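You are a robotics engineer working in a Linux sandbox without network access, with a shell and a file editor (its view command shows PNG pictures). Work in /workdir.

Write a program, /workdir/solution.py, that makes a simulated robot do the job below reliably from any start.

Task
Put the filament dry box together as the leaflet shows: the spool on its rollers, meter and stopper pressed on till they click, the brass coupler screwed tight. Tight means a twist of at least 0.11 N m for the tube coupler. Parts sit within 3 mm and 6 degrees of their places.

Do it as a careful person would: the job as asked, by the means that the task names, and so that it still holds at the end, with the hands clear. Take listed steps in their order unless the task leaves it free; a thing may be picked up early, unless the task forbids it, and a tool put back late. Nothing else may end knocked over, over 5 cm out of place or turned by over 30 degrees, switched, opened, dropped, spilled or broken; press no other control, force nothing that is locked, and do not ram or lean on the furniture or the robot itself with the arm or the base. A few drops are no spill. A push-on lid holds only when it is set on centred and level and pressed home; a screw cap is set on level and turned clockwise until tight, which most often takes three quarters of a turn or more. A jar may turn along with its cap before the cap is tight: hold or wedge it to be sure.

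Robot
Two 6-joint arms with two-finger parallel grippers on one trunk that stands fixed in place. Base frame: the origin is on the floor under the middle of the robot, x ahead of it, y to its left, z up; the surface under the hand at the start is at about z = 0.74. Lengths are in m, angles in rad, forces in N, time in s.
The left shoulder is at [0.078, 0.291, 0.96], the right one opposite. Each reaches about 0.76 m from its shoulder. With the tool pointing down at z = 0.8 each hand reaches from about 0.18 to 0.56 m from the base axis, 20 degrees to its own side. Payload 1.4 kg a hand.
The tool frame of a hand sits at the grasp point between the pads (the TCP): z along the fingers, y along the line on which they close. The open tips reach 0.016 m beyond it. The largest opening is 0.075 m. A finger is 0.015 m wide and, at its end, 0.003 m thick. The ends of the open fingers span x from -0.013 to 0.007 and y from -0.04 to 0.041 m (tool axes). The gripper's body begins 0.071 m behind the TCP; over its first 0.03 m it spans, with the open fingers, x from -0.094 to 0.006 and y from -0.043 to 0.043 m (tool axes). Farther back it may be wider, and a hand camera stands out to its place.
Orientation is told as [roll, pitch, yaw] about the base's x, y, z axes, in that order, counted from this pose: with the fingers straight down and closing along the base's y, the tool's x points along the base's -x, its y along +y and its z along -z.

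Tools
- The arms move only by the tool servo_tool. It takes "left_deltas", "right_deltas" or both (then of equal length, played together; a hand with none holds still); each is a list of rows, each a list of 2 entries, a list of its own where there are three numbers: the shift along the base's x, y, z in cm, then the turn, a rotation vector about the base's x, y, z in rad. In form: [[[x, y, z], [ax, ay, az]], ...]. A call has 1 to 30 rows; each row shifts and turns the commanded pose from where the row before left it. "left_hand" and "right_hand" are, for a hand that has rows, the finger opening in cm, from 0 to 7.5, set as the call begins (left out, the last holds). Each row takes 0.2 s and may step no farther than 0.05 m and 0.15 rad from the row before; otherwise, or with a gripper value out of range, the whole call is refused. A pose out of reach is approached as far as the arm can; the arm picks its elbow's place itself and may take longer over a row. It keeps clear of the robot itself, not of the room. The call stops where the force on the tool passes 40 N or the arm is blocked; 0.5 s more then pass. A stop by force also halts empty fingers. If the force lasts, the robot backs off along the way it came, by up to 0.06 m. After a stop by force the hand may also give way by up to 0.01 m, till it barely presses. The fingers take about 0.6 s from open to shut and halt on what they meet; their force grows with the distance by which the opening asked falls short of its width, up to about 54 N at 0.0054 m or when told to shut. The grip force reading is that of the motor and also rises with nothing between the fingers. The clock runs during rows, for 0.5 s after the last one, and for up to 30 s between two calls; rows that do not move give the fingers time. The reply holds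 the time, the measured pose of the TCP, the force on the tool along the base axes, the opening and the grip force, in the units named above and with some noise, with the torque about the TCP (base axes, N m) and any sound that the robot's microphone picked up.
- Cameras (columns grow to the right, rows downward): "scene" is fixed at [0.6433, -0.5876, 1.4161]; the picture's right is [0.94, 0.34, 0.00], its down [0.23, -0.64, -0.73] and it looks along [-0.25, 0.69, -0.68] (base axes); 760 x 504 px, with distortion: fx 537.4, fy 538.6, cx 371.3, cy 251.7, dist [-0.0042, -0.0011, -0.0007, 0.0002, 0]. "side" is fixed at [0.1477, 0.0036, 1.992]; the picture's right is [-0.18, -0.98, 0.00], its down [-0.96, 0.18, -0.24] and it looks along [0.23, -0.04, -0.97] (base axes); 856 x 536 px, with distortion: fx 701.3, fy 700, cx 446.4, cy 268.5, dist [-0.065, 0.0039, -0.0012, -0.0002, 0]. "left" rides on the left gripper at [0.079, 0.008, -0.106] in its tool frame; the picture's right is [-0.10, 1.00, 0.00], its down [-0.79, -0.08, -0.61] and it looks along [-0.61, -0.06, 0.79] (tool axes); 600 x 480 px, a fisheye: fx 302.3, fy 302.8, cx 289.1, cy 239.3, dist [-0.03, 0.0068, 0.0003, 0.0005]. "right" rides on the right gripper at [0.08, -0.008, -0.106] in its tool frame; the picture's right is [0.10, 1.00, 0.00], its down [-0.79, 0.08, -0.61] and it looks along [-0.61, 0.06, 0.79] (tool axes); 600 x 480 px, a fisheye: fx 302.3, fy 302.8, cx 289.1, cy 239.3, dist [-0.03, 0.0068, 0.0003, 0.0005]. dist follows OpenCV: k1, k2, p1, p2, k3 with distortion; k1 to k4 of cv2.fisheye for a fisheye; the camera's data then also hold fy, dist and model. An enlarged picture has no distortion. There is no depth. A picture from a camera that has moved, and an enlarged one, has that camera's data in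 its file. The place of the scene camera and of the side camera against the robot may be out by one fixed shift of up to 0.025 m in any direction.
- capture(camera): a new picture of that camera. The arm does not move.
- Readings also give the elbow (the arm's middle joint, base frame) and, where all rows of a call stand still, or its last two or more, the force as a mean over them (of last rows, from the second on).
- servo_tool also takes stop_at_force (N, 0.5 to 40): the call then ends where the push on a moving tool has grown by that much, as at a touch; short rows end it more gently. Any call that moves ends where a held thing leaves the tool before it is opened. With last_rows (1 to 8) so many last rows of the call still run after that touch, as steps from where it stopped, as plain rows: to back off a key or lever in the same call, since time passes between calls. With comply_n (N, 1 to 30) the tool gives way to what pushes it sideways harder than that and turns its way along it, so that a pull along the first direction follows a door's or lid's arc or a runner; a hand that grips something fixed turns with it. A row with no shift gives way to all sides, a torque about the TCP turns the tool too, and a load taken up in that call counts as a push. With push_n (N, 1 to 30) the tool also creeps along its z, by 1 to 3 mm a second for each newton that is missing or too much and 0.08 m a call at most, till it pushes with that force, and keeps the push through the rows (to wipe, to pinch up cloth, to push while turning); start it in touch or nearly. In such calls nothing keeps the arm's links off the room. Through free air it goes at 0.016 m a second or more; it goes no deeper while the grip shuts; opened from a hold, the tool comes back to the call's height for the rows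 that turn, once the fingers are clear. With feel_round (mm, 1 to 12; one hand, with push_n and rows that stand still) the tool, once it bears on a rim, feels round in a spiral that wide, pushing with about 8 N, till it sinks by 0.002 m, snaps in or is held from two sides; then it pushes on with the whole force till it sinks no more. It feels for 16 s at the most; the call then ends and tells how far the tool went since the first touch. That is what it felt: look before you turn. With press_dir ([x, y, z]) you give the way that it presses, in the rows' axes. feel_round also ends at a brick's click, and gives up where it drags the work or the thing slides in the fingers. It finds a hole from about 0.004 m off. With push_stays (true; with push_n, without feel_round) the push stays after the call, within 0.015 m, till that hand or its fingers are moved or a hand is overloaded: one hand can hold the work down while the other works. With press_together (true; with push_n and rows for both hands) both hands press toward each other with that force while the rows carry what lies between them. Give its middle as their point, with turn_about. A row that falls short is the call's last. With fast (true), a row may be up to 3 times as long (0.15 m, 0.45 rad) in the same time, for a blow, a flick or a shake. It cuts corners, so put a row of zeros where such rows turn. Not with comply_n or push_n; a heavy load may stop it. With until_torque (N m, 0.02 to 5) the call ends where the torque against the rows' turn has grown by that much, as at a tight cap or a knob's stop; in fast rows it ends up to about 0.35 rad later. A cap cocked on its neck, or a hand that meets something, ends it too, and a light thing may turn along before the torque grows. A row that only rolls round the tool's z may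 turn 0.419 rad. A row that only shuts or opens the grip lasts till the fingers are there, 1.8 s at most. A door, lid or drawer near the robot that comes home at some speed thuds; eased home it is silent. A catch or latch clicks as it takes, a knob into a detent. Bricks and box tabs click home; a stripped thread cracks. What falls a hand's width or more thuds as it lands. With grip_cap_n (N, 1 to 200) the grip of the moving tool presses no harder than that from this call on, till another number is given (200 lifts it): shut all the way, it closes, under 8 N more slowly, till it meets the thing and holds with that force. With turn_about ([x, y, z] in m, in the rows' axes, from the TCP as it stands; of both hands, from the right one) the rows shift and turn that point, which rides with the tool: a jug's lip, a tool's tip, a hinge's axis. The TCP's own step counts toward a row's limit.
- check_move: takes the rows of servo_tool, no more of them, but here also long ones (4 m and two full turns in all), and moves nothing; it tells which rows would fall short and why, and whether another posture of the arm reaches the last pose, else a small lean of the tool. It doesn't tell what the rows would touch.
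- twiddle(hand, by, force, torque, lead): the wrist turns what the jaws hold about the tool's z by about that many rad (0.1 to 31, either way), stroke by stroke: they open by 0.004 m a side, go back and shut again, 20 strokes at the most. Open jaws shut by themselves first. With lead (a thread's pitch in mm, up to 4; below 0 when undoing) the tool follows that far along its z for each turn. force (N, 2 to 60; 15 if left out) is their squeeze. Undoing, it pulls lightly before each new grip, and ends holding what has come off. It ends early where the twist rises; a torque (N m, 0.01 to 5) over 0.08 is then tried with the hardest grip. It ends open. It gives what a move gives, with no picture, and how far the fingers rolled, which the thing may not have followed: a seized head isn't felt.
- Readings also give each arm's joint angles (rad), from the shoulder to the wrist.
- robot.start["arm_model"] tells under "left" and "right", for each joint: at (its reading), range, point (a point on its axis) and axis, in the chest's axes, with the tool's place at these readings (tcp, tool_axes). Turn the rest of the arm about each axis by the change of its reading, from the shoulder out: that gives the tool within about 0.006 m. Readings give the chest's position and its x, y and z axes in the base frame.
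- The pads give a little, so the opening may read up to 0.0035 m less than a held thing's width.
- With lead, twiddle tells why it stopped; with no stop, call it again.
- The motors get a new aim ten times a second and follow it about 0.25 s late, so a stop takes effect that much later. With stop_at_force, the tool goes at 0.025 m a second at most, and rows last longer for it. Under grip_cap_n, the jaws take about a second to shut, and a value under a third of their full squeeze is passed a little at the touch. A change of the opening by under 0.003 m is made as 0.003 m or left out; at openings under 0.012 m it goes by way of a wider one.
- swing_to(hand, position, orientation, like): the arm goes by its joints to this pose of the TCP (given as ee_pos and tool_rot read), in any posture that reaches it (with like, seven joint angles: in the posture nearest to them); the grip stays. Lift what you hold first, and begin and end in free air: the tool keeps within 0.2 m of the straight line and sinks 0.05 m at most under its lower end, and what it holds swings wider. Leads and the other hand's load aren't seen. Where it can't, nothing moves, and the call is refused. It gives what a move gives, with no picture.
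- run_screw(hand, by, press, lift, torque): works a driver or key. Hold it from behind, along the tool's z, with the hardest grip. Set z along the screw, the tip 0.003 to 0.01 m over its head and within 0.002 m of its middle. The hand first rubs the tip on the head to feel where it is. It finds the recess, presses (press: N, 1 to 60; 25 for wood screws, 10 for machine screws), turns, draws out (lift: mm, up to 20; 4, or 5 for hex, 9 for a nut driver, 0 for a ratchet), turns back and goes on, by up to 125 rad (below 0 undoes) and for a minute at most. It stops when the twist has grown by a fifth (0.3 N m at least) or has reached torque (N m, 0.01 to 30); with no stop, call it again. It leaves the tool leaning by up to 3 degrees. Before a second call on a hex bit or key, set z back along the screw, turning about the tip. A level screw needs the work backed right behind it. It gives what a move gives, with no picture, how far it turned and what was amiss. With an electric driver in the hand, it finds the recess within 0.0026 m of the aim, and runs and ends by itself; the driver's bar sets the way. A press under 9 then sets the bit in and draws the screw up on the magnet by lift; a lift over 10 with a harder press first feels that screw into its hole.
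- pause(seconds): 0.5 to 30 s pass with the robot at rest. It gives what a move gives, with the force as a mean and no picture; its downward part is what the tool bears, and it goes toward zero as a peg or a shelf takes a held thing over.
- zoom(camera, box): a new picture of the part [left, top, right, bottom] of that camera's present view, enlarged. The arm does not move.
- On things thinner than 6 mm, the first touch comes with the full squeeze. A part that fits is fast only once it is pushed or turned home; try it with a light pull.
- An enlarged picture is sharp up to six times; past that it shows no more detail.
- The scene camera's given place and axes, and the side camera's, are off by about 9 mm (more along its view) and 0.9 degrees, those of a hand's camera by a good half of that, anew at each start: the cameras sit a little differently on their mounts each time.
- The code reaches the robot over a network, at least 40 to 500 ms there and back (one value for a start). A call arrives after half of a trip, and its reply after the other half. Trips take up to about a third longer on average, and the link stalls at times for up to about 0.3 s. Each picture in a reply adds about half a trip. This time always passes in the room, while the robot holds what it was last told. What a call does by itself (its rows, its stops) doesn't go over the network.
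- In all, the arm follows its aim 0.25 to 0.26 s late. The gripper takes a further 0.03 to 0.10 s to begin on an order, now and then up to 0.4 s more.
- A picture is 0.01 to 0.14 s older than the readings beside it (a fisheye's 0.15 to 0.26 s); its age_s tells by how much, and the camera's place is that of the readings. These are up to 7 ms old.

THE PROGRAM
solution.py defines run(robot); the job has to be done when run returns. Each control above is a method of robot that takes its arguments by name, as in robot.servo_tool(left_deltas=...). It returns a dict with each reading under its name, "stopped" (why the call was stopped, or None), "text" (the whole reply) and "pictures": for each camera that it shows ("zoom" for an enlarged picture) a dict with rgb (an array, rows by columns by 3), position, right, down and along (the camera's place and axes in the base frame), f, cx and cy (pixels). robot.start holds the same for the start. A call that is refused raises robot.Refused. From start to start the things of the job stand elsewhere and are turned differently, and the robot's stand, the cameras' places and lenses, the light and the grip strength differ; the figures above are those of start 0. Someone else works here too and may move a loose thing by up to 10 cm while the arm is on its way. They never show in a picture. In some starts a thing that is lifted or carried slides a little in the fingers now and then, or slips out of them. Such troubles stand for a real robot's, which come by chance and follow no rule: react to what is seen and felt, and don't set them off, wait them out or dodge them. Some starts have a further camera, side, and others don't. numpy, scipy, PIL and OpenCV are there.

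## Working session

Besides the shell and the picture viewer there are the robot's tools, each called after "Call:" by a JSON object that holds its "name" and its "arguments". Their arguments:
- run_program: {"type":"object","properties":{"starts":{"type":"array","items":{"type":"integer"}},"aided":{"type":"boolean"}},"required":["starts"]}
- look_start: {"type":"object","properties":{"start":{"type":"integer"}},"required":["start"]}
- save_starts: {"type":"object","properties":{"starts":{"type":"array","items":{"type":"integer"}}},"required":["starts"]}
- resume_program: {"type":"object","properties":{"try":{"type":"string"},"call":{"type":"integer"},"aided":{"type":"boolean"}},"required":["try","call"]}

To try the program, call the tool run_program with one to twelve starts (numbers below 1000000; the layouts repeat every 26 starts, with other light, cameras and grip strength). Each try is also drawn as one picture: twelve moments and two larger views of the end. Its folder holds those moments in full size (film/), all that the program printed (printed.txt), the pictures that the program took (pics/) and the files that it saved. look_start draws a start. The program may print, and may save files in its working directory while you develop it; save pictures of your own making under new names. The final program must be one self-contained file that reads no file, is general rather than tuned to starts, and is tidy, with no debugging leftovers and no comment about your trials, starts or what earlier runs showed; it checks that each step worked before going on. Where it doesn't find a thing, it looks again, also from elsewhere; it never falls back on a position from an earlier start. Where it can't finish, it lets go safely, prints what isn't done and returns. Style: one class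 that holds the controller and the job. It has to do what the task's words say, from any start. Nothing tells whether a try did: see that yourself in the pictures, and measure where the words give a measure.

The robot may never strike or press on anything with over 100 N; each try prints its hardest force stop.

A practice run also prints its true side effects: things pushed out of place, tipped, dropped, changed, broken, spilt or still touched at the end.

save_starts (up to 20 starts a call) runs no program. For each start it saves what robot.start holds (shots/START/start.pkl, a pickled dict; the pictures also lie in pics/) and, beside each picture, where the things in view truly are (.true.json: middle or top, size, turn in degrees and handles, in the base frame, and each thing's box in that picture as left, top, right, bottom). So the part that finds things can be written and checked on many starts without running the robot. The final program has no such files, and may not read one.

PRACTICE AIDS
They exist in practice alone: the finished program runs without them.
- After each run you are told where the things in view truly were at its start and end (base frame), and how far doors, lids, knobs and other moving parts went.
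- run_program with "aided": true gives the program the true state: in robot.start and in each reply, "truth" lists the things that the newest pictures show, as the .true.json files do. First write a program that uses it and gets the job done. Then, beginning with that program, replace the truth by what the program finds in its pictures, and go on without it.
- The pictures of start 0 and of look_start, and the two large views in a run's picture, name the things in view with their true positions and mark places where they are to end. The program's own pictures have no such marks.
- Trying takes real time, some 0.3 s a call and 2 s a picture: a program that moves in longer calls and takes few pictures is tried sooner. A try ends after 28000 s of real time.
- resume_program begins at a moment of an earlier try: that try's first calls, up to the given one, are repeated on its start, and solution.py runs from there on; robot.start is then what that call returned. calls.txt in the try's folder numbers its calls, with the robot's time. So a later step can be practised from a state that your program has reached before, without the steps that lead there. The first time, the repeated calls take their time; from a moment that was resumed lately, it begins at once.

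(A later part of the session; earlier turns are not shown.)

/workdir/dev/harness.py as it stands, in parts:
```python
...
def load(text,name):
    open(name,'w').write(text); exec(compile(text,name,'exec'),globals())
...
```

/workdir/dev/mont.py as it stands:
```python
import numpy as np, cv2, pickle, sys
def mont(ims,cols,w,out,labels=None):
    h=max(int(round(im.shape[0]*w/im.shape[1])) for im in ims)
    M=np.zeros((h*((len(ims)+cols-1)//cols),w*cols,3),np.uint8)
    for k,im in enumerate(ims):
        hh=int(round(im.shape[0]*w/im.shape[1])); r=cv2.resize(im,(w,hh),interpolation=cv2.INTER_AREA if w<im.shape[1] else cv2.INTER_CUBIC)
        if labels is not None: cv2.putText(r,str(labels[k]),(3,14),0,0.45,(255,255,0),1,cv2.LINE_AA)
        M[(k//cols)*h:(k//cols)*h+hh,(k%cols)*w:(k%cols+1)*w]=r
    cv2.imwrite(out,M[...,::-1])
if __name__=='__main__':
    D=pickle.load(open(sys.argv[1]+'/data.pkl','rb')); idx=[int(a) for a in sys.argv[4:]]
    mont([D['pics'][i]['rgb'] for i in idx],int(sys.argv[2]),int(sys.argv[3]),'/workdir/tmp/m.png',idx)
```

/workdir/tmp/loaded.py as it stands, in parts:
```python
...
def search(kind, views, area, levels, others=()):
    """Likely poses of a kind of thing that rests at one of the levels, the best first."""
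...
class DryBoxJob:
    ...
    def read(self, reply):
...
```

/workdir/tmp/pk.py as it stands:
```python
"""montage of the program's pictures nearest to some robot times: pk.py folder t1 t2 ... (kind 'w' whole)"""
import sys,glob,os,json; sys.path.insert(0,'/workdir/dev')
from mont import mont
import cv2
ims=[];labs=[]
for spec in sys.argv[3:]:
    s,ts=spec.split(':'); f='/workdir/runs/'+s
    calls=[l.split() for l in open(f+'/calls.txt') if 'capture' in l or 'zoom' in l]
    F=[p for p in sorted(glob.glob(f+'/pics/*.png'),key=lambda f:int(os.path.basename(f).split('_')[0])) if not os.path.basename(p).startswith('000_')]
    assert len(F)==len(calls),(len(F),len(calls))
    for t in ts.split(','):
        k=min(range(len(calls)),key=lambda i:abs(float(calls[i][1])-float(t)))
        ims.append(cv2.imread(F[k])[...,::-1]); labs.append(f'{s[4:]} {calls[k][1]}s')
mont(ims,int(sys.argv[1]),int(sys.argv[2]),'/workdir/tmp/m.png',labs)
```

Call:
{"name": "run_program", "arguments": {"starts": [167,170,174,175,176,177,178,180,181,182,183,184], "aided": true}}

```text
start 167: the program ran to its end; ended at 1748 s after 882 calls; force stops 0; side effects: none; picture: runs/052_start167/film.png
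truly, at the start (base frame, m): roller base middle [0.536, 0.006, 0.76], turned -85.0 degrees; spool roller middle [0.469, -0.174, 0.756], turned -164.0 degrees; desiccant cartridge middle [0.335, -0.005, 0.775], turned 146.0 degrees; spool roller middle [0.551, -0.318, 0.75], turned -119.0 degrees; desiccant cartridge middle [0.284, 0.133, 0.751], turned 44.0 degrees; sample spool middle [0.537, -0.19, 0.809], turned -91.0 degrees; clear hood middle [0.492, 0.217, 0.829], turned -1.0 degrees; humidity meter middle [0.301, -0.083, 0.752], turned 133.0 degrees; outlet stopper middle [0.296, -0.181, 0.748], turned -84.0 degrees; tube coupler middle [0.377, 0.293, 0.755], turned -80.0 degrees; blue t-shirt middle [0.488, -0.499, 0.777], its own corners (two of the hem, then the upper outer ends) [[0.464, -0.528, 0.745], [0.475, -0.469, 0.745], [0.458, -0.41, 0.745], [0.534, -0.545, 0.745]], the middle of its top edge [0.502, -0.472, 0.804], 19% lying open; dry box kit board middle [0.462, 0.012, 0.743], turned -91.0 degrees; shirt basket middle [0.48, -0.49, 0.77], turned -90.0 degrees; roller rest middle [0.381, -0.181, 0.752], turned -91.0 degrees; folded blue t-shirt middle [0.455, 0.445, 0.771], turned -89.0 degrees; folded blue t-shirt middle [0.465, 0.449, 0.75], turned -91.0 degrees
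truly, at the end (base frame, m): roller base middle [0.538, 0.004, 0.76], turned -86.0 degrees; spool roller middle [0.541, -0.033, 0.768], turned -86.0 degrees; desiccant cartridge middle [0.544, -0.074, 0.783], turned 94.0 degrees; spool roller middle [0.536, 0.04, 0.768], turned -86.0 degrees; desiccant cartridge middle [0.533, 0.081, 0.783], turned 94.0 degrees; sample spool middle [0.539, 0.004, 0.825], turned -86.0 degrees; clear hood middle [0.538, 0.003, 0.837], turned 93.0 degrees; humidity meter middle [0.541, -0.059, 0.905], turned 92.0 degrees; outlet stopper middle [0.557, 0.05, 0.905], turned -48.0 degrees; tube coupler middle [0.517, 0.078, 0.906], turned -128.0 degrees; folded blue t-shirt middle [0.455, 0.445, 0.771], turned -89.0 degrees; folded blue t-shirt middle [0.465, 0.449, 0.75], turned -91.0 degrees; blue t-shirt middle [0.488, -0.499, 0.777], its own corners (two of the hem, then the upper outer ends) [[0.464, -0.528, 0.745], [0.475, -0.469, 0.745], [0.458, -0.41, 0.745], [0.534, -0.545, 0.745]], the middle of its top edge [0.502, -0.472, 0.804], 19% lying open; shirt basket middle [0.48, -0.49, 0.77], turned -90.0 degrees; roller rest middle [0.382, -0.181, 0.752], turned -91.0 degrees

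start 170: the program ran to its end; ended at 1474 s after 721 calls; force stops 0; side effects: none; picture: runs/052_start170/film.png
truly, at the start (base frame, m): roller base middle [0.418, 0.008, 0.76], turned -175.0 degrees; spool roller middle [0.307, -0.29, 0.753], turned 6.0 degrees; desiccant cartridge middle [0.273, 0.072, 0.775], turned -26.0 degrees; spool roller middle [0.228, -0.265, 0.755], turned 159.0 degrees; desiccant cartridge middle [0.403, 0.106, 0.775], turned -29.0 degrees; sample spool middle [0.441, -0.197, 0.809], turned -89.0 degrees; clear hood middle [0.393, 0.231, 0.829], turned 10.0 degrees; humidity meter middle [0.199, 0.22, 0.753], turned -8.0 degrees; outlet stopper middle [0.218, 0.02, 0.754], turned 31.0 degrees; tube coupler middle [0.271, 0.125, 0.755], turned 80.0 degrees; roller rest middle [0.286, -0.194, 0.752], turned -89.0 degrees; dry box kit board middle [0.357, 0.001, 0.743], turned -89.0 degrees; folded blue t-shirt middle [0.355, 0.445, 0.771], turned -89.0 degrees; folded blue t-shirt middle [0.365, 0.449, 0.75], turned -91.0 degrees; spool cradle middle [0.441, -0.197, 0.753], turned -89.0 degrees; dry box leaflet middle [0.677, 0.069, 0.873], turned -85.0 degrees
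truly, at the end (base frame, m): roller base middle [0.417, 0.004, 0.76], turned -177.0 degrees; spool roller middle [0.381, 0.002, 0.768], turned 3.0 degrees; desiccant cartridge middle [0.495, 0.007, 0.783], turned 3.0 degrees; spool roller middle [0.454, 0.007, 0.768], turned 3.0 degrees; desiccant cartridge middle [0.339, -0.001, 0.783], turned 3.0 degrees; sample spool middle [0.417, 0.003, 0.825], turned 3.0 degrees; clear hood middle [0.417, 0.004, 0.837], turned 3.0 degrees; humidity meter middle [0.355, 0.001, 0.905], turned 3.0 degrees; outlet stopper middle [0.464, -0.015, 0.905], turned -63.0 degrees; tube coupler middle [0.492, 0.024, 0.906], turned 116.0 degrees; folded blue t-shirt middle [0.355, 0.445, 0.771], turned -89.0 degrees; blue t-shirt middle [0.388, -0.499, 0.777], its own corners (two of the hem, then the upper outer ends) [[0.364, -0.528, 0.745], [0.375, -0.469, 0.745], [0.358, -0.41, 0.745], [0.434, -0.545, 0.745]], the middle of its top edge [0.402, -0.472, 0.804], 19% lying open; folded blue t-shirt middle [0.365, 0.449, 0.75], turned -91.0 degrees; shirt basket middle [0.38, -0.49, 0.77], turned -90.0 degrees; roller rest middle [0.286, -0.195, 0.752], turned -89.0 degrees; spool cradle middle [0.441, -0.199, 0.753], turned -89.0 degrees

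start 174: the program ran to its end; ended at 1164 s after 670 calls; force stops 0; side effects: none; picture: runs/052_start174/film.png
truly, at the start (base frame, m): roller base middle [0.402, 0.027, 0.76], turned 175.0 degrees; spool roller middle [0.351, -0.209, 0.756], turned -4.0 degrees; desiccant cartridge middle [0.261, -0.117, 0.775], turned 136.0 degrees; spool roller middle [0.235, -0.319, 0.754], turned -3.0 degrees; desiccant cartridge middle [0.246, 0.076, 0.775], turned 35.0 degrees; sample spool middle [0.423, -0.366, 0.8], turned 85.0 degrees; clear hood middle [0.376, 0.171, 0.829], turned -2.0 degrees; humidity meter middle [0.221, 0.158, 0.754], turned 165.0 degrees; outlet stopper middle [0.433, 0.237, 0.754], turned -61.0 degrees; tube coupler middle [0.221, 0.231, 0.755], turned 73.0 degrees; folded blue t-shirt middle [0.355, 0.395, 0.771], turned -89.0 degrees; folded blue t-shirt middle [0.365, 0.4, 0.75], turned -91.0 degrees; dry box kit board middle [0.345, -0.033, 0.743], turned -92.0 degrees; roller rest middle [0.264, -0.226, 0.752], turned -92.0 degrees; spool cradle middle [0.42, -0.236, 0.753], turned -92.0 degrees
truly, at the end (base frame, m): roller base middle [0.403, 0.025, 0.76], turned 173.0 degrees; spool roller middle [0.44, 0.022, 0.768], turned -7.0 degrees; desiccant cartridge middle [0.327, 0.034, 0.783], turned -7.0 degrees; spool roller middle [0.367, 0.03, 0.768], turned -7.0 degrees; desiccant cartridge middle [0.48, 0.016, 0.783], turned -7.0 degrees; sample spool middle [0.403, 0.025, 0.825], turned -7.0 degrees; clear hood middle [0.403, 0.026, 0.837], turned -7.0 degrees; humidity meter middle [0.342, 0.034, 0.905], turned -7.0 degrees; outlet stopper middle [0.446, -0.002, 0.905], turned -5.0 degrees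; tube coupler middle [0.481, 0.032, 0.906], turned 146.0 degrees; folded blue t-shirt middle [0.355, 0.395, 0.771], turned -89.0 degrees; blue t-shirt middle [0.388, -0.552, 0.776], its own corners (two of the hem, then the upper outer ends) [[0.364, -0.581, 0.745], [0.375, -0.522, 0.745], [0.359, -0.462, 0.745], [0.434, -0.598, 0.745]], the middle of its top edge [0.402, -0.526, 0.804], 19% lying open; folded blue t-shirt middle [0.365, 0.4, 0.75], turned -91.0 degrees; shirt basket middle [0.38, -0.543, 0.77], turned -91.0 degrees; roller rest middle [0.264, -0.227, 0.752], turned -92.0 degrees; spool cradle middle [0.42, -0.236, 0.753], turned -92.0 degrees

start 175: the program ran to its end; ended at 1182 s after 621 calls; force stops 0; side effects: none; picture: runs/052_start175/film.png
truly, at the start (base frame, m): roller base middle [0.385, -0.014, 0.76], turned -76.0 degrees; spool roller middle [0.284, -0.216, 0.759], turned -90.0 degrees; desiccant cartridge middle [0.5, 0.052, 0.775], turned 99.0 degrees; spool roller middle [0.284, -0.276, 0.759], turned -90.0 degrees; desiccant cartridge middle [0.483, -0.123, 0.775], turned -1.0 degrees; sample spool middle [0.366, -0.37, 0.8], turned -90.0 degrees; clear hood middle [0.385, 0.155, 0.829], turned 0.0 degrees; humidity meter middle [0.205, -0.308, 0.753], turned 30.0 degrees; outlet stopper middle [0.366, 0.233, 0.754], turned -3.0 degrees; tube coupler middle [0.314, 0.242, 0.753], turned 152.0 degrees; dry box kit board middle [0.36, -0.05, 0.743], turned -90.0 degrees; roller rest middle [0.284, -0.245, 0.752], turned -90.0 degrees; spool cradle middle [0.44, -0.25, 0.753], turned -90.0 degrees; folded blue t-shirt middle [0.355, 0.395, 0.771], turned -89.0 degrees; folded blue t-shirt middle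 [0.365, 0.4, 0.75], turned -91.0 degrees; dry box leaflet middle [0.683, 0.0, 0.873], turned -85.0 degrees
truly, at the end (base frame, m): roller base middle [0.384, -0.014, 0.76], turned -76.0 degrees; spool roller middle [0.393, -0.05, 0.768], turned -76.0 degrees; desiccant cartridge middle [0.403, -0.09, 0.783], turned 103.0 degrees; spool roller middle [0.376, 0.021, 0.768], turned -76.0 degrees; desiccant cartridge middle [0.366, 0.061, 0.783], turned 103.0 degrees; sample spool middle [0.384, -0.015, 0.825], turned 104.0 degrees; clear hood middle [0.384, -0.015, 0.837], turned 103.0 degrees; humidity meter middle [0.398, -0.075, 0.905], turned 103.0 degrees; outlet stopper middle [0.395, 0.035, 0.905], turned 1.0 degrees; tube coupler middle [0.352, 0.056, 0.906], turned 109.0 degrees; blue t-shirt middle [0.388, -0.554, 0.776], its own corners (two of the hem, then the upper outer ends) [[0.364, -0.583, 0.745], [0.375, -0.524, 0.745], [0.358, -0.465, 0.745], [0.434, -0.599, 0.745]], the middle of its top edge [0.402, -0.527, 0.803], 19% lying open; folded blue t-shirt middle [0.355, 0.395, 0.771], turned -89.0 degrees; shirt basket middle [0.38, -0.545, 0.77], turned -90.0 degrees; folded blue t-shirt middle [0.365, 0.4, 0.75], turned -91.0 degrees; roller rest middle [0.284, -0.246, 0.752], turned -90.0 degrees; spool cradle middle [0.44, -0.25, 0.753], turned -90.0 degrees

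start 176: the program ran to its end; ended at 1380 s after 694 calls; force stops 0; side effects: none; picture: runs/052_start176/film.png
truly, at the start (base frame, m): roller base middle [0.48, -0.106, 0.76], turned -92.0 degrees; spool roller middle [0.369, -0.269, 0.759], turned -92.0 degrees; desiccant cartridge middle [0.35, 0.109, 0.775], turned -103.0 degrees; spool roller middle [0.354, -0.332, 0.758], turned 1.0 degrees; desiccant cartridge middle [0.362, -0.065, 0.775], turned 97.0 degrees; sample spool middle [0.511, -0.415, 0.802], turned 126.0 degrees; clear hood middle [0.512, 0.091, 0.829], turned 3.0 degrees; humidity meter middle [0.591, -0.174, 0.754], turned 176.0 degrees; outlet stopper middle [0.282, 0.003, 0.748], turned -91.0 degrees; tube coupler middle [0.323, 0.037, 0.755], turned 88.0 degrees; roller rest middle [0.368, -0.298, 0.752], turned -92.0 degrees; blue t-shirt middle [0.488, -0.602, 0.776], its own corners (two of the hem, then the upper outer ends) [[0.464, -0.629, 0.745], [0.475, -0.571, 0.745], [0.459, -0.511, 0.745], [0.534, -0.646, 0.745]], the middle of its top edge [0.502, -0.576, 0.804], 19% lying open; shirt basket middle [0.48, -0.591, 0.77], turned -90.0 degrees; folded blue t-shirt middle [0.455, 0.345, 0.771], turned -89.0 degrees; dry box kit board middle [0.45, -0.105, 0.743], turned -92.0 degrees; folded blue t-shirt middle [0.465, 0.35, 0.75], turned -91.0 degrees
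truly, at the end (base frame, m): roller base middle [0.481, -0.108, 0.76], turned -92.0 degrees; spool roller middle [0.484, -0.071, 0.768], turned -92.0 degrees; desiccant cartridge middle [0.485, -0.029, 0.783], turned 88.0 degrees; spool roller middle [0.481, -0.144, 0.768], turned -92.0 degrees; desiccant cartridge middle [0.478, -0.185, 0.783], turned 88.0 degrees; sample spool middle [0.481, -0.108, 0.825], turned -92.0 degrees; clear hood middle [0.481, -0.108, 0.837], turned -93.0 degrees; humidity meter middle [0.485, -0.046, 0.905], turned -93.0 degrees; outlet stopper middle [0.457, -0.153, 0.905], turned 123.0 degrees; tube coupler middle [0.493, -0.185, 0.906], turned 53.0 degrees; blue t-shirt middle [0.488, -0.602, 0.776], its own corners (two of the hem, then the upper outer ends) [[0.464, -0.629, 0.745], [0.475, -0.571, 0.745], [0.459, -0.511, 0.745], [0.534, -0.647, 0.745]], the middle of its top edge [0.502, -0.576, 0.804], 19% lying open; roller rest middle [0.367, -0.3, 0.752], turned -93.0 degrees; shirt basket middle [0.48, -0.591, 0.77], turned -90.0 degrees; folded blue t-shirt middle [0.455, 0.345, 0.771], turned -89.0 degrees; folded blue t-shirt middle [0.465, 0.35, 0.75], turned -91.0 degrees; spool cradle middle [0.526, -0.291, 0.753], turned -96.0 degrees

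start 177: the program ran to its end; ended at 1148 s after 633 calls; force stops 0; side effects: none; picture: runs/052_start177/film.png
truly, at the start (base frame, m): roller base middle [0.44, -0.1, 0.76], turned -90.0 degrees; spool roller middle [0.399, -0.392, 0.753], turned -137.0 degrees; desiccant cartridge middle [0.556, -0.291, 0.775], turned 9.0 degrees; spool roller middle [0.341, -0.395, 0.754], turned -15.0 degrees; desiccant cartridge middle [0.527, -0.128, 0.775], turned 83.0 degrees; sample spool middle [0.49, -0.3, 0.809], turned -90.0 degrees; clear hood middle [0.435, 0.105, 0.829], turned 0.0 degrees; humidity meter middle [0.271, -0.029, 0.754], turned 150.0 degrees; outlet stopper middle [0.246, 0.089, 0.748], turned -123.0 degrees; tube coupler middle [0.457, 0.034, 0.755], turned -18.0 degrees; roller rest middle [0.334, -0.295, 0.752], turned -90.0 degrees; dry box kit board middle [0.41, -0.1, 0.743], turned -90.0 degrees; spool cradle middle [0.49, -0.3, 0.753], turned -90.0 degrees; folded blue t-shirt middle [0.405, 0.345, 0.771], turned -89.0 degrees; dry box leaflet middle [0.705, -0.175, 0.873], turned -89.0 degrees; folded blue t-shirt middle [0.415, 0.349, 0.75], turned -91.0 degrees
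truly, at the end (base frame, m): roller base middle [0.438, -0.102, 0.76], turned -91.0 degrees; spool roller middle [0.437, -0.139, 0.768], turned -91.0 degrees; desiccant cartridge middle [0.439, -0.024, 0.783], turned 88.0 degrees; spool roller middle [0.438, -0.066, 0.768], turned -91.0 degrees; desiccant cartridge middle [0.436, -0.181, 0.783], turned 89.0 degrees; sample spool middle [0.436, -0.102, 0.825], turned -91.0 degrees; clear hood middle [0.438, -0.103, 0.837], turned -92.0 degrees; humidity meter middle [0.44, -0.041, 0.905], turned -92.0 degrees; outlet stopper middle [0.414, -0.148, 0.905], turned -2.0 degrees; tube coupler middle [0.451, -0.179, 0.906], turned 102.0 degrees; blue t-shirt middle [0.438, -0.599, 0.777], its own corners (two of the hem, then the upper outer ends) [[0.414, -0.628, 0.745], [0.425, -0.569, 0.745], [0.408, -0.51, 0.745], [0.484, -0.645, 0.745]], the middle of its top edge [0.452, -0.572, 0.804], 19% lying open; shirt basket middle [0.43, -0.59, 0.77], turned -90.0 degrees; folded blue t-shirt middle [0.405, 0.345, 0.771], turned -89.0 degrees; folded blue t-shirt middle [0.415, 0.349, 0.75], turned -91.0 degrees; roller rest middle [0.334, -0.295, 0.752], turned -90.0 degrees; spool cradle middle [0.489, -0.3, 0.753], turned -90.0 degrees

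start 178: the program ran to its end; ended at 1068 s after 367 calls; force stops 0; side effects: none; picture: runs/052_start178/film.png
truly, at the start (base frame, m): roller base middle [0.454, -0.126, 0.76], turned -9.0 degrees; spool roller middle [0.293, -0.44, 0.753], turned 31.0 degrees; desiccant cartridge middle [0.493, -0.252, 0.775], turned 121.0 degrees; spool roller middle [0.427, -0.488, 0.75], turned 90.0 degrees; desiccant cartridge middle [0.248, -0.145, 0.775], turned -4.0 degrees; sample spool middle [0.463, -0.358, 0.809], turned -93.0 degrees; clear hood middle [0.442, 0.056, 0.829], turned 54.0 degrees; humidity meter middle [0.394, -0.293, 0.754], turned -98.0 degrees; outlet stopper middle [0.264, -0.271, 0.754], turned -121.0 degrees; tube coupler middle [0.306, 0.072, 0.755], turned 162.0 degrees; roller rest middle [0.307, -0.346, 0.752], turned -93.0 degrees; dry box kit board middle [0.393, -0.155, 0.743], turned -93.0 degrees; spool cradle middle [0.463, -0.358, 0.753], turned -93.0 degrees; folded blue t-shirt middle [0.405, 0.295, 0.771], turned -89.0 degrees; folded blue t-shirt middle [0.415, 0.299, 0.75], turned -91.0 degrees; blue t-shirt middle [0.438, -0.649, 0.777], its own corners (two of the hem, then the upper outer ends) [[0.414, -0.678, 0.745], [0.425, -0.619, 0.745], [0.408, -0.56, 0.745], [0.484, -0.695, 0.745]], the middle of its top edge [0.452, -0.622, 0.804], 19% lying open
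truly, at the end (base frame, m): roller base middle [0.454, -0.126, 0.76], turned -9.0 degrees; spool roller middle [0.489, -0.132, 0.768], turned 171.0 degrees; desiccant cartridge middle [0.531, -0.137, 0.783], turned 170.0 degrees; spool roller middle [0.418, -0.119, 0.768], turned 171.0 degrees; desiccant cartridge middle [0.376, -0.114, 0.783], turned -9.0 degrees; sample spool middle [0.454, -0.126, 0.825], turned -9.0 degrees; clear hood middle [0.489, 0.02, 0.805], turned 59.0 degrees; humidity meter middle [0.394, -0.293, 0.754], turned -98.0 degrees; outlet stopper middle [0.264, -0.271, 0.754], turned -121.0 degrees; tube coupler middle [0.306, 0.072, 0.755], turned 162.0 degrees; roller rest middle [0.307, -0.345, 0.752], turned -93.0 degrees; folded blue t-shirt middle [0.405, 0.295, 0.771], turned -89.0 degrees; blue t-shirt middle [0.438, -0.649, 0.777], its own corners (two of the hem, then the upper outer ends) [[0.414, -0.678, 0.745], [0.425, -0.619, 0.745], [0.408, -0.56, 0.745], [0.484, -0.695, 0.745]], the middle of its top edge [0.452, -0.622, 0.804], 19% lying open; shirt basket middle [0.43, -0.64, 0.77], turned -90.0 degrees; folded blue t-shirt middle [0.415, 0.299, 0.75], turned -91.0 degrees; spool cradle middle [0.463, -0.358, 0.753], turned -93.0 degrees

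start 180: the program ran to its end; ended at 1238 s after 718 calls; force stops 0; side effects: none; picture: runs/052_start180/film.png
truly, at the start (base frame, m): roller base middle [0.486, -0.096, 0.76], turned -89.0 degrees; spool roller middle [0.349, -0.379, 0.754], turned -11.0 degrees; desiccant cartridge middle [0.583, -0.195, 0.775], turned -86.0 degrees; spool roller middle [0.456, -0.325, 0.756], turned 98.0 degrees; desiccant cartridge middle [0.378, -0.149, 0.775], turned 7.0 degrees; sample spool middle [0.538, -0.295, 0.809], turned -89.0 degrees; clear hood middle [0.515, 0.112, 0.829], turned 160.0 degrees; humidity meter middle [0.594, -0.077, 0.754], turned -95.0 degrees; outlet stopper middle [0.361, 0.102, 0.754], turned -73.0 degrees; tube coupler middle [0.293, 0.119, 0.752], turned 135.0 degrees; roller rest middle [0.382, -0.292, 0.752], turned -89.0 degrees; dry box kit board middle [0.456, -0.096, 0.743], turned -89.0 degrees; folded blue t-shirt middle [0.455, 0.345, 0.771], turned -89.0 degrees; folded blue t-shirt middle [0.465, 0.349, 0.75], turned -91.0 degrees; spool cradle middle [0.538, -0.295, 0.753], turned -89.0 degrees
truly, at the end (base frame, m): roller base middle [0.488, -0.097, 0.76], turned -91.0 degrees; spool roller middle [0.489, -0.06, 0.768], turned 89.0 degrees; desiccant cartridge middle [0.49, -0.019, 0.783], turned -91.0 degrees; spool roller middle [0.489, -0.133, 0.768], turned 89.0 degrees; desiccant cartridge middle [0.488, -0.175, 0.783], turned -90.0 degrees; sample spool middle [0.488, -0.097, 0.825], turned 89.0 degrees; clear hood middle [0.488, -0.097, 0.837], turned 89.0 degrees; humidity meter middle [0.487, -0.159, 0.905], turned 89.0 degrees; outlet stopper middle [0.511, -0.051, 0.905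], turned -124.0 degrees; tube coupler middle [0.473, -0.021, 0.906], turned 12.0 degrees; folded blue t-shirt middle [0.455, 0.345, 0.771], turned -89.0 degrees; blue t-shirt middle [0.488, -0.599, 0.777], its own corners (two of the hem, then the upper outer ends) [[0.464, -0.628, 0.745], [0.475, -0.569, 0.745], [0.458, -0.51, 0.745], [0.534, -0.645, 0.745]], the middle of its top edge [0.502, -0.572, 0.804], 19% lying open; folded blue t-shirt middle [0.465, 0.349, 0.75], turned -91.0 degrees; shirt basket middle [0.48, -0.59, 0.77], turned -90.0 degrees; roller rest middle [0.383, -0.292, 0.752], turned -89.0 degrees; spool cradle middle [0.538, -0.296, 0.753], turned -89.0 degrees

start 181: the program ran to its end; ended at 1152 s after 673 calls; force stops 0; side effects: none; picture: runs/052_start181/film.png
truly, at the start (base frame, m): roller base middle [0.492, -0.097, 0.76], turned -89.0 degrees; spool roller middle [0.433, -0.422, 0.75], turned 39.0 degrees; desiccant cartridge middle [0.597, 0.002, 0.775], turned 78.0 degrees; spool roller middle [0.349, -0.38, 0.754], turned -167.0 degrees; desiccant cartridge middle [0.579, -0.158, 0.775], turned 13.0 degrees; sample spool middle [0.544, -0.297, 0.809], turned -89.0 degrees; clear hood middle [0.485, 0.108, 0.829], turned 1.0 degrees; humidity meter middle [0.3, -0.26, 0.752], turned 30.0 degrees; outlet stopper middle [0.325, 0.16, 0.754], turned 155.0 degrees; tube coupler middle [0.393, -0.205, 0.755], turned 168.0 degrees; dry box kit board middle [0.462, -0.098, 0.743], turned -89.0 degrees; roller rest middle [0.388, -0.293, 0.752], turned -89.0 degrees; folded blue t-shirt middle [0.455, 0.345, 0.771], turned -89.0 degrees; spool cradle middle [0.544, -0.297, 0.753], turned -89.0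 degrees; folded blue t-shirt middle [0.465, 0.35, 0.75], turned -91.0 degrees
truly, at the end (base frame, m): roller base middle [0.493, -0.101, 0.76], turned -92.0 degrees; spool roller middle [0.495, -0.064, 0.768], turned 88.0 degrees; desiccant cartridge middle [0.496, -0.023, 0.783], turned 88.0 degrees; spool roller middle [0.492, -0.137, 0.768], turned -92.0 degrees; desiccant cartridge middle [0.491, -0.178, 0.783], turned 88.0 degrees; sample spool middle [0.494, -0.101, 0.825], turned -92.0 degrees; clear hood middle [0.493, -0.101, 0.837], turned -92.0 degrees; humidity meter middle [0.495, -0.039, 0.905], turned -91.0 degrees; outlet stopper middle [0.469, -0.146, 0.905], turned 44.0 degrees; tube coupler middle [0.506, -0.178, 0.906], turned 7.0 degrees; blue t-shirt middle [0.488, -0.599, 0.777], its own corners (two of the hem, then the upper outer ends) [[0.464, -0.628, 0.745], [0.475, -0.569, 0.745], [0.458, -0.51, 0.745], [0.534, -0.645, 0.745]], the middle of its top edge [0.502, -0.572, 0.804], 19% lying open; shirt basket middle [0.48, -0.59, 0.77], turned -90.0 degrees; roller rest middle [0.388, -0.294, 0.752], turned -89.0 degrees; folded blue t-shirt middle [0.455, 0.345, 0.771], turned -89.0 degrees; folded blue t-shirt middle [0.465, 0.35, 0.75], turned -91.0 degrees; spool cradle middle [0.544, -0.297, 0.753], turned -89.0 degrees

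start 182: the program ran to its end; ended at 1244 s after 713 calls; force stops 0; side effects: none; picture: runs/052_start182/film.png
truly, at the start (base frame, m): roller base middle [0.49, -0.05, 0.76], turned -90.0 degrees; spool roller middle [0.379, -0.318, 0.756], turned -105.0 degrees; desiccant cartridge middle [0.601, -0.12, 0.775], turned -166.0 degrees; spool roller middle [0.384, -0.276, 0.759], turned -90.0 degrees; desiccant cartridge middle [0.413, 0.071, 0.775], turned -9.0 degrees; sample spool middle [0.54, -0.25, 0.809], turned -90.0 degrees; clear hood middle [0.485, 0.155, 0.829], turned 0.0 degrees; humidity meter middle [0.296, -0.262, 0.752], turned -25.0 degrees; outlet stopper middle [0.583, -0.058, 0.754], turned 7.0 degrees; tube coupler middle [0.363, -0.029, 0.755], turned -176.0 degrees; roller rest middle [0.384, -0.245, 0.752], turned -90.0 degrees; dry box kit board middle [0.46, -0.05, 0.743], turned -90.0 degrees; folded blue t-shirt middle [0.455, 0.395, 0.771], turned -89.0 degrees; folded blue t-shirt middle [0.465, 0.399, 0.75], turned -91.0 degrees; spool cradle middle [0.54, -0.25, 0.753], turned -90.0 degrees
truly, at the end (base frame, m): roller base middle [0.496, -0.051, 0.76], turned -89.0 degrees; spool roller middle [0.497, -0.087, 0.768], turned -89.0 degrees; desiccant cartridge middle [0.495, 0.028, 0.783], turned -89.0 degrees; spool roller middle [0.496, -0.014, 0.768], turned -89.0 degrees; desiccant cartridge middle [0.498, -0.129, 0.783], turned -90.0 degrees; sample spool middle [0.499, -0.051, 0.825], turned 91.0 degrees; clear hood middle [0.496, -0.051, 0.837], turned -89.0 degrees; humidity meter middle [0.495, 0.011, 0.905], turned -89.0 degrees; outlet stopper middle [0.475, -0.098, 0.905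], turned 110.0 degrees; tube coupler middle [0.513, -0.127, 0.906], turned -144.0 degrees; folded blue t-shirt middle [0.455, 0.395, 0.771], turned -89.0 degrees; blue t-shirt middle [0.488, -0.549, 0.777], its own corners (two of the hem, then the upper outer ends) [[0.464, -0.578, 0.745], [0.475, -0.519, 0.745], [0.458, -0.46, 0.745], [0.534, -0.595, 0.745]], the middle of its top edge [0.502, -0.522, 0.804], 19% lying open; shirt basket middle [0.48, -0.54, 0.77], turned -90.0 degrees; folded blue t-shirt middle [0.465, 0.399, 0.75], turned -91.0 degrees; roller rest middle [0.385, -0.245, 0.752], turned -90.0 degrees; spool cradle middle [0.54, -0.251, 0.753], turned -90.0 degrees

start 183: the program ran to its end; ended at 1240 s after 661 calls; force stops 0; side effects: none; picture: runs/052_start183/film.png
truly, at the start (base frame, m): roller base middle [0.443, 0.008, 0.76], turned -89.0 degrees; spool roller middle [0.35, -0.192, 0.758], turned 84.0 degrees; desiccant cartridge middle [0.535, -0.031, 0.775], turned -39.0 degrees; spool roller middle [0.363, -0.267, 0.756], turned -100.0 degrees; desiccant cartridge middle [0.218, -0.053, 0.751], turned 44.0 degrees; sample spool middle [0.451, -0.317, 0.8], turned 51.0 degrees; clear hood middle [0.464, 0.2, 0.829], turned -4.0 degrees; humidity meter middle [0.282, 0.122, 0.754], turned -3.0 degrees; outlet stopper middle [0.53, 0.104, 0.754], turned -149.0 degrees; tube coupler middle [0.292, 0.019, 0.755], turned -153.0 degrees; roller rest middle [0.34, -0.189, 0.752], turned -90.0 degrees; dry box kit board middle [0.413, 0.008, 0.743], turned -89.0 degrees; folded blue t-shirt middle [0.405, 0.445, 0.771], turned -89.0 degrees; folded blue t-shirt middle [0.415, 0.45, 0.75], turned -91.0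 degrees; spool cradle middle [0.497, -0.182, 0.753], turned -89.0 degrees
truly, at the end (base frame, m): roller base middle [0.447, 0.012, 0.76], turned -90.0 degrees; spool roller middle [0.448, 0.048, 0.768], turned 90.0 degrees; desiccant cartridge middle [0.448, -0.066, 0.783], turned -90.0 degrees; spool roller middle [0.448, -0.025, 0.768], turned -90.0 degrees; desiccant cartridge middle [0.446, 0.089, 0.783], turned 90.0 degrees; sample spool middle [0.448, 0.012, 0.825], turned 90.0 degrees; clear hood middle [0.447, 0.012, 0.837], turned 90.0 degrees; humidity meter middle [0.446, -0.05, 0.905], turned 90.0 degrees; outlet stopper middle [0.469, 0.058, 0.905], turned -159.0 degrees; tube coupler middle [0.431, 0.088, 0.906], turned 175.0 degrees; folded blue t-shirt middle [0.405, 0.445, 0.771], turned -89.0 degrees; folded blue t-shirt middle [0.415, 0.45, 0.75], turned -91.0 degrees; blue t-shirt middle [0.438, -0.502, 0.777], its own corners (two of the hem, then the upper outer ends) [[0.414, -0.531, 0.745], [0.425, -0.472, 0.745], [0.408, -0.412, 0.745], [0.484, -0.547, 0.745]], the middle of its top edge [0.452, -0.475, 0.804], 19% lying open; shirt basket middle [0.43, -0.493, 0.77], turned -90.0 degrees; roller rest middle [0.338, -0.188, 0.752], turned -90.0 degrees

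start 184: the program ran to its end; ended at 1444 s after 739 calls; force stops 0; side effects: none; picture: runs/052_start184/film.png
truly, at the start (base frame, m): roller base middle [0.49, 0.0, 0.76], turned -90.0 degrees; spool roller middle [0.434, -0.288, 0.754], turned -63.0 degrees; desiccant cartridge middle [0.605, -0.006, 0.775], turned 165.0 degrees; spool roller middle [0.385, -0.176, 0.759], turned -172.0 degrees; desiccant cartridge middle [0.293, -0.129, 0.773], turned -120.0 degrees; sample spool middle [0.54, -0.2, 0.809], turned -90.0 degrees; clear hood middle [0.376, 0.259, 0.828], turned 4.0 degrees; humidity meter middle [0.327, 0.027, 0.754], turned 113.0 degrees; outlet stopper middle [0.54, 0.278, 0.754], turned 123.0 degrees; tube coupler middle [0.32, 0.088, 0.755], turned 81.0 degrees; blue t-shirt middle [0.488, -0.499, 0.777], its own corners (two of the hem, then the upper outer ends) [[0.464, -0.528, 0.745], [0.475, -0.469, 0.745], [0.458, -0.41, 0.745], [0.534, -0.545, 0.745]], the middle of its top edge [0.502, -0.472, 0.804], 19% lying open; shirt basket middle [0.48, -0.49, 0.77], turned -90.0 degrees; dry box kit board middle [0.46, 0.0, 0.743], turned -90.0 degrees; roller rest middle [0.384, -0.195, 0.752], turned -90.0 degrees; folded blue t-shirt middle [0.455, 0.445, 0.771], turned -89.0 degrees; folded blue t-shirt middle [0.465, 0.449, 0.75], turned -91.0 degrees
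truly, at the end (base frame, m): roller base middle [0.49, -0.004, 0.76], turned -91.0 degrees; spool roller middle [0.49, -0.04, 0.768], turned -91.0 degrees; desiccant cartridge middle [0.491, 0.074, 0.783], turned 90.0 degrees; spool roller middle [0.491, 0.033, 0.768], turned -91.0 degrees; desiccant cartridge middle [0.488, -0.082, 0.783], turned -91.0 degrees; sample spool middle [0.489, -0.004, 0.825], turned 89.0 degrees; clear hood middle [0.49, -0.003, 0.837], turned 89.0 degrees; humidity meter middle [0.488, -0.065, 0.905], turned 88.0 degrees; outlet stopper middle [0.513, 0.042, 0.905], turned 171.0 degrees; tube coupler middle [0.476, 0.073, 0.906], turned 15.0 degrees; folded blue t-shirt middle [0.455, 0.445, 0.771], turned -89.0 degrees; blue t-shirt middle [0.488, -0.499, 0.777], its own corners (two of the hem, then the upper outer ends) [[0.464, -0.528, 0.745], [0.475, -0.469, 0.745], [0.458, -0.41, 0.745], [0.534, -0.545, 0.745]], the middle of its top edge [0.502, -0.472, 0.804], 19% lying open; folded blue t-shirt middle [0.465, 0.449, 0.75], turned -91.0 degrees; shirt basket middle [0.48, -0.49, 0.77], turned -90.0 degrees; roller rest middle [0.401, -0.212, 0.752], turned -87.0 degrees
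```

```bash
cd /workdir; cp bak/final_050.py solution.py; for s in 167 170 174 175 176 177 178 180 181 182 183 184; do echo "== $s: $(grep -E 'Trying again|Giving up|Not done|put together|Traceback' runs/052_start$s/log.txt | sed 's/Trying again: //' | uniq -c | tr -s ' ' | tr '\n' ';' | cut -c1-420)"; done; grep -v '^ ' runs/052_start178/log.txt | cut -c1-210 | grep -A32 'TAKE hood' | head -70
```

```text
== 167:  1 the fingers don't come to rest at the coupler.; 1 The dry box is put together.;
== 170:  1 the cartridge 2 slipped out of the fingers.; 1 The dry box is put together.;
== 174:  1 the roller 1 slipped out of the fingers.; 1 The dry box is put together.;
== 175:  1 The dry box is put together.;
== 176:  1 The dry box is put together.;
== 177:  1 the right arm was stopped (out of reach).; 1 The dry box is put together.;
== 178:  2 the hood slipped out of the fingers.; 12 the hood can't be grasped as it seems to lie.; 1 Giving up: the hood could not be fitted.; 1 Not done: hood, stopper, meter, coupler.;
== 180:  1 The dry box is put together.;
== 181:  1 The dry box is put together.;
== 182:  1 The dry box is put together.;
== 183:  1 the fingers don't come to rest at the hood.; 1 The dry box is put together.;
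== 184:  2 the fingers don't come to rest at the roller 2.; 1 the roller 2 is not where it was.; 1 The dry box is put together.;
[229 419s] TAKE hood right cost 1.54 width 14 tilt 30 to base
[231 432s]   refit hood sup 0.49 seen 0.30 moved [ 3.8  2.5  0.4  5.7 -3.1  1.4]
[232 434s]   settle [0.6 1.2 1.8] -> [ 0.6  1.2  1.8  5.2 -3.8  1.4] 0 steps
[234 436s]   refit hood sup 0.53 seen 0.20 moved [ 0.  -0.   0.4  1.7  0.6 -0.6]
[234 436s]   settle [-1.1  0.5 -0.5] -> [-1.1  0.5 -0.5  5.9  4.7  7.7] 0 steps
[237 439s]   hold open 13.6 sup 0.54 seen 0.16 moved [-0.1  0.2  0.1 -3.2  0.1 -2. ]
[238 444s]   !! ['stopped in row 6 (right hand): the held thing left the tool.']
Trying again: the hood slipped out of the fingers.
[239 445s] FIND hood [384.1  72.  890.7]
[252 488s]   found [406.9  45.1 834.5] z-axis [-0.07, 0.05, 1.0] [([0.419, 0.04, 0.833], 6)]
[252 488s] TAKE hood right cost 1.57 width 14 tilt 30 to base
[256 514s]   refit hood sup 0.47 seen 0.30 moved [ 6.4  0.  -1.9 -3.6 -4.4 -0. ]
[258 518s]   settle [1.4 1.5 2.2] -> [-0.7 -0.1 -0.6  1.9  0.9 -3.7] 1 steps
[260 520s]   refit hood sup 0.53 seen 0.18 moved [ 0.2 -0.1  0.3 -0.3 -1.9 -0.9]
[260 520s]   settle [ 1.  -0.7 -0.5] -> [ 1.  -0.7 -0.5 -4.7 -5.1 -7. ] 0 steps
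[263 523s]   hold open 13.6 sup 0.52 seen 0.16 moved [-0.3 -0.7  0.1  3.7 -0.7 -0.3]
[264 528s]   !! ['stopped in row 5 (right hand): the held thing left the tool.']
Trying again: the hood slipped out of the fingers.
[265 529s] FIND hood [376.5  66.1 877.2]
[277 556s]   found [476.9  28.5 806.6] z-axis [0.87, -0.49, -0.0] [([0.489, 0.02, 0.805], 90)]
Trying again: the hood can't be grasped as it seems to lie.
[277 556s] FIND hood [404.3  69.6 807. ]
[285 601s]   found [477.9  26.5 804.7] z-axis [0.87, -0.49, -0.0] [([0.489, 0.02, 0.805], 90)]
Trying again: the hood can't be grasped as it seems to lie.
[285 601s] FIND hood [405.2  67.4 804.8]
[293 643s]   found [478.   26.9 803.7] z-axis [0.87, -0.49, -0.0] [([0.489, 0.02, 0.805], 90)]
Trying again: the hood can't be grasped as it seems to lie.
[293 643s] FIND hood [405.3  67.7 804. ]
[301 687s]   found [479.1  25.2 802.7] z-axis [0.87, -0.49, -0.0] [([0.489, 0.02, 0.805], 90)]
Trying again: the hood can't be grasped as it seems to lie.
[301 687s] FIND hood [406.4  66.1 802.7]
[309 731s]   found [478.1  25.6 806.2] z-axis [0.87, -0.49, -0.0] [([0.489, 0.02, 0.805], 90)]
Trying again: the hood can't be grasped as it seems to lie.
[309 731s] FIND hood [405.3  66.2 806.3]
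[317 776s]   found [473.7  19.8 807.5] z-axis [0.88, -0.47, -0.01] [([0.489, 0.02, 0.805], 90)]
Trying again: the hood can't be grasped as it seems to lie.
[317 776s] FIND hood [400.   58.9 807.9]
[325 817s]   found [477.6  26.6 805.7] z-axis [0.87, -0.49, -0.0] [([0.489, 0.02, 0.805], 90)]
Trying again: the hood can't be grasped as it seems to lie.
[325 817s] FIND hood [405.   67.6 805.9]
[333 858s]   found [476.7  26.6 805.7] z-axis [0.87, -0.49, -0.0] [([0.489, 0.02, 0.805], 90)]
Trying again: the hood can't be grasped as it seems to lie.
[333 858s] FIND hood [404.   67.4 806. ]
```

```bash
cd /workdir; cat > tmp/slips.py <<'EOF'
import re,glob,collections
C=collections.defaultdict(lambda:[0,0]); H=[]; per=collections.defaultdict(list)
for f in sorted(glob.glob('runs/*/log.txt')):
    run=f.split('/')[1]
    if int(run[:3])<30 or run[:3] in('035','036','039','041','042','043','044','048','049'): continue
    cur=None
    L=[l for l in open(f,errors='ignore').read().split('\n') if not l.startswith(' ')]
    for i,l in enumerate(L):
        m=re.search(r'\[(\d+) .*TAKE (\w+).*? (left|right) cost ([\d.]+) width (\d+) tilt (\d+) to (\w+)',l)
        if m: cur=(m.group(2),int(m.group(5))); C[cur][0]+=1; info=(run,m.group(3),m.group(5),m.group(6),m.group(7))
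        if 'slipped out' in l and cur:
            C[cur][1]+=1; per[run].append(cur[0])
            if cur[0]=='hood': H.append((info,L[i-1][:110]))
for k in sorted(C): print(k,C[k])
for h in H: print(h)
print(dict(per))
EOF
python3 tmp/slips.py; echo; grep -h "slipped" runs/0{38,40,45,47,50}_*/printed.txt | sort | uniq -c; grep -l "hood slipped" runs/*/printed.txt runs/*/log.txt | tr '\n' ' '
```

```text
('cartridge', 22) [95, 2]
('cartridge', 50) [65, 1]
('coupler', 18) [1, 0]
('coupler', 22) [475, 0]
('hood', 14) [7, 2]
('hood', 44) [75, 3]
('meter', 41) [80, 1]
('roller', 16) [144, 1]
('spool', 44) [64, 1]
('spool', 48) [12, 0]
('stopper', 15) [1, 0]
('stopper', 17) [91, 4]
(('032_start32', 'right', '44', '29', 'base'), "[319 765s]   !! ['stopped in row 5 (right hand): the held thing left the tool.']")
(('034_start47', 'right', '44', '35', 'base'), "[253 601s]   !! ['heard: thud', 'stopped in row 8 (right hand): the held thing left the tool.']")
(('034_start55', 'left', '44', '45', 'base'), "[394 778s]   !! ['stopped in row 6 (left hand): the held thing left the tool.']")
(('052_start178', 'right', '14', '30', 'base'), "[238 444s]   !! ['stopped in row 6 (right hand): the held thing left the tool.']")
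(('052_start178', 'right', '14', '30', 'base'), "[264 528s]   !! ['stopped in row 5 (right hand): the held thing left the tool.']")
{'030_start19': ['cartridge'], '030_start20': ['meter'], '030_start5': ['stopper'], '031_start46': ['stopper'], '032_start32': ['hood', 'stopper'], '032_start49': ['stopper'], '034_start47': ['hood'], '034_start55': ['hood'], '051_start164': ['cartridge', 'spool'], '052_start170': ['cartridge'], '052_start174': ['roller'], '052_start178': ['hood', 'hood']}

      1     raise self.missing(thing, "slipped out of the fingers")
      2 Trying again: the cartridge 1 slipped out of the fingers.
      3 Trying again: the cartridge 2 slipped out of the fingers.
      2 Trying again: the coupler slipped out of the fingers.
      2 Trying again: the hood slipped out of the fingers.
      1 Trying again: the meter slipped out of the fingers.
      2 Trying again: the roller 1 slipped out of the fingers.
      3 Trying again: the spool slipped out of the fingers.
runs/038_start106/printed.txt runs/050_start161/printed.txt runs/032_start32/log.txt runs/034_start47/log.txt runs/034_start55/log.txt runs/044_start20/log.txt runs/049_start142/log.txt runs/052_start178/log.txt 
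```

```bash
cd /workdir; python3 - <<'EOF'
import sys,pickle,numpy as np
np.set_printoptions(precision=3,suppress=True,linewidth=170)
d=pickle.load(open('runs/052_start178/tape.pkl','rb'))
for n in (235,236,238,261,262,264):
    name,k,r=d['log'][n-1]
    rows=k.get('right_deltas',[])
    print(n,name,{a:b for a,b in k.items() if 'deltas' not in a},len(rows),'pos',r['right_ee_pos'],'rot',r['right_tool_rot'],'open',r['right_opening'],'grip',r['right_finger_force'],'F',r['right_ft_force'])
    if n in(238,264):
        for row in rows[:9]: print('     ',np.array(row[0]),np.array(row[1]))
        print('   ',[l for l in r['text'].split('\n') if 'heard' in l or 'stopp' in l])
    print('    hood',[(t['centre'],t.get('tilt')) for t in r.get('truth') or [] if t['name']=='clear hood'])
EOF
python3 tmp/pk.py 3 500 052_start178:439,450,523,535,545,590
```

```text
235 servo_tool {'right_hand': 0, 'grip_cap_n': 50} 1 pos [0.4392, 0.0542, 0.9083] rot [0.021, -0.52, 0.906] open 0.0136 grip 49.8 F [-3.6, -3.1, 1.2]
    hood [([0.442, 0.056, 0.83], 0)]
236 servo_tool {} 8 pos [0.4383, 0.0527, 0.9364] rot [0.021, -0.508, 0.906] open 0.0136 grip 50.1 F [-4.7, -4.0, -4.7]
    hood [([0.441, 0.054, 0.857], 1)]
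238 servo_tool {} 24 pos [0.3829, 0.0596, 1.0536] rot [0.007, -0.571, 0.909] open 0.0 grip 38.7 F [-0.3, 0.0, -2.1]
      [-0.61  0.01  3.63] [ 0.029 -0.037 -0.007]
      [-1.02  0.14  1.8 ] [ 0.001 -0.    -0.001]
      [-1.64  0.04  2.63] [ 0.002 -0.    -0.001]
      [-1.75 -0.17  2.55] [ 0.002 -0.    -0.001]
      [-1.22 -0.22  1.65] [ 0.002  0.    -0.001]
      [-0.63 -0.14  0.81] [ 0.001  0.    -0.   ]
      [ 1.15 -2.02 -0.95] [-0.027  0.03  -0.086]
      [ 0.99 -1.71  0.21] [-0.004  0.01  -0.107]
      [ 0.71 -1.37  0.17] [-0.002  0.006 -0.085]
    ['stopped in row 6 (right hand): the held thing left the tool; the commanded pose is now the measured one']
    hood [([0.422, 0.039, 0.833], 4)]
261 servo_tool {'right_hand': 0, 'grip_cap_n': 50} 1 pos [0.4125, 0.042, 0.9119] rot [-0.072, -0.525, 0.868] open 0.0136 grip 50.3 F [-4.1, -3.0, 0.3]
    hood [([0.419, 0.04, 0.833], 5)]
262 servo_tool {} 8 pos [0.4108, 0.04, 0.9368] rot [-0.068, -0.506, 0.866] open 0.0136 grip 49.9 F [0.7, 0.5, -5.2]
    hood [([0.415, 0.037, 0.856], 5)]
264 servo_tool {} 22 pos [0.3655, 0.0542, 1.0389] rot [-0.049, -0.604, 0.974] open 0.0 grip 38.3 F [-0.8, -0.3, -0.7]
      [-1.54  0.77  0.87] [-0.013  0.002  0.064]
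      [-1.79  0.42  2.83] [ 0.016 -0.001  0.043]
      [-1.92  0.18  2.75] [ 0.016 -0.001  0.044]
      [-0.9   0.01  1.2 ] [ 0.007 -0.     0.019]
      [ 2.02 -1.44 -2.24] [-0.05   0.037 -0.116]
      [ 0.98 -1.32  0.47] [ 0.001  0.012 -0.087]
      [ 1.41 -2.12  0.73] [ 0.003  0.016 -0.136]
      [ 0.83 -1.44  0.49] [ 0.003  0.008 -0.09 ]
      [ 0.83 -1.44  0.49] [ 0.003  0.008 -0.09 ]
    ['stopped in row 5 (right hand): the held thing left the tool; the commanded pose is now the measured one']
    hood [([0.487, 0.02, 0.805], 88)]
```

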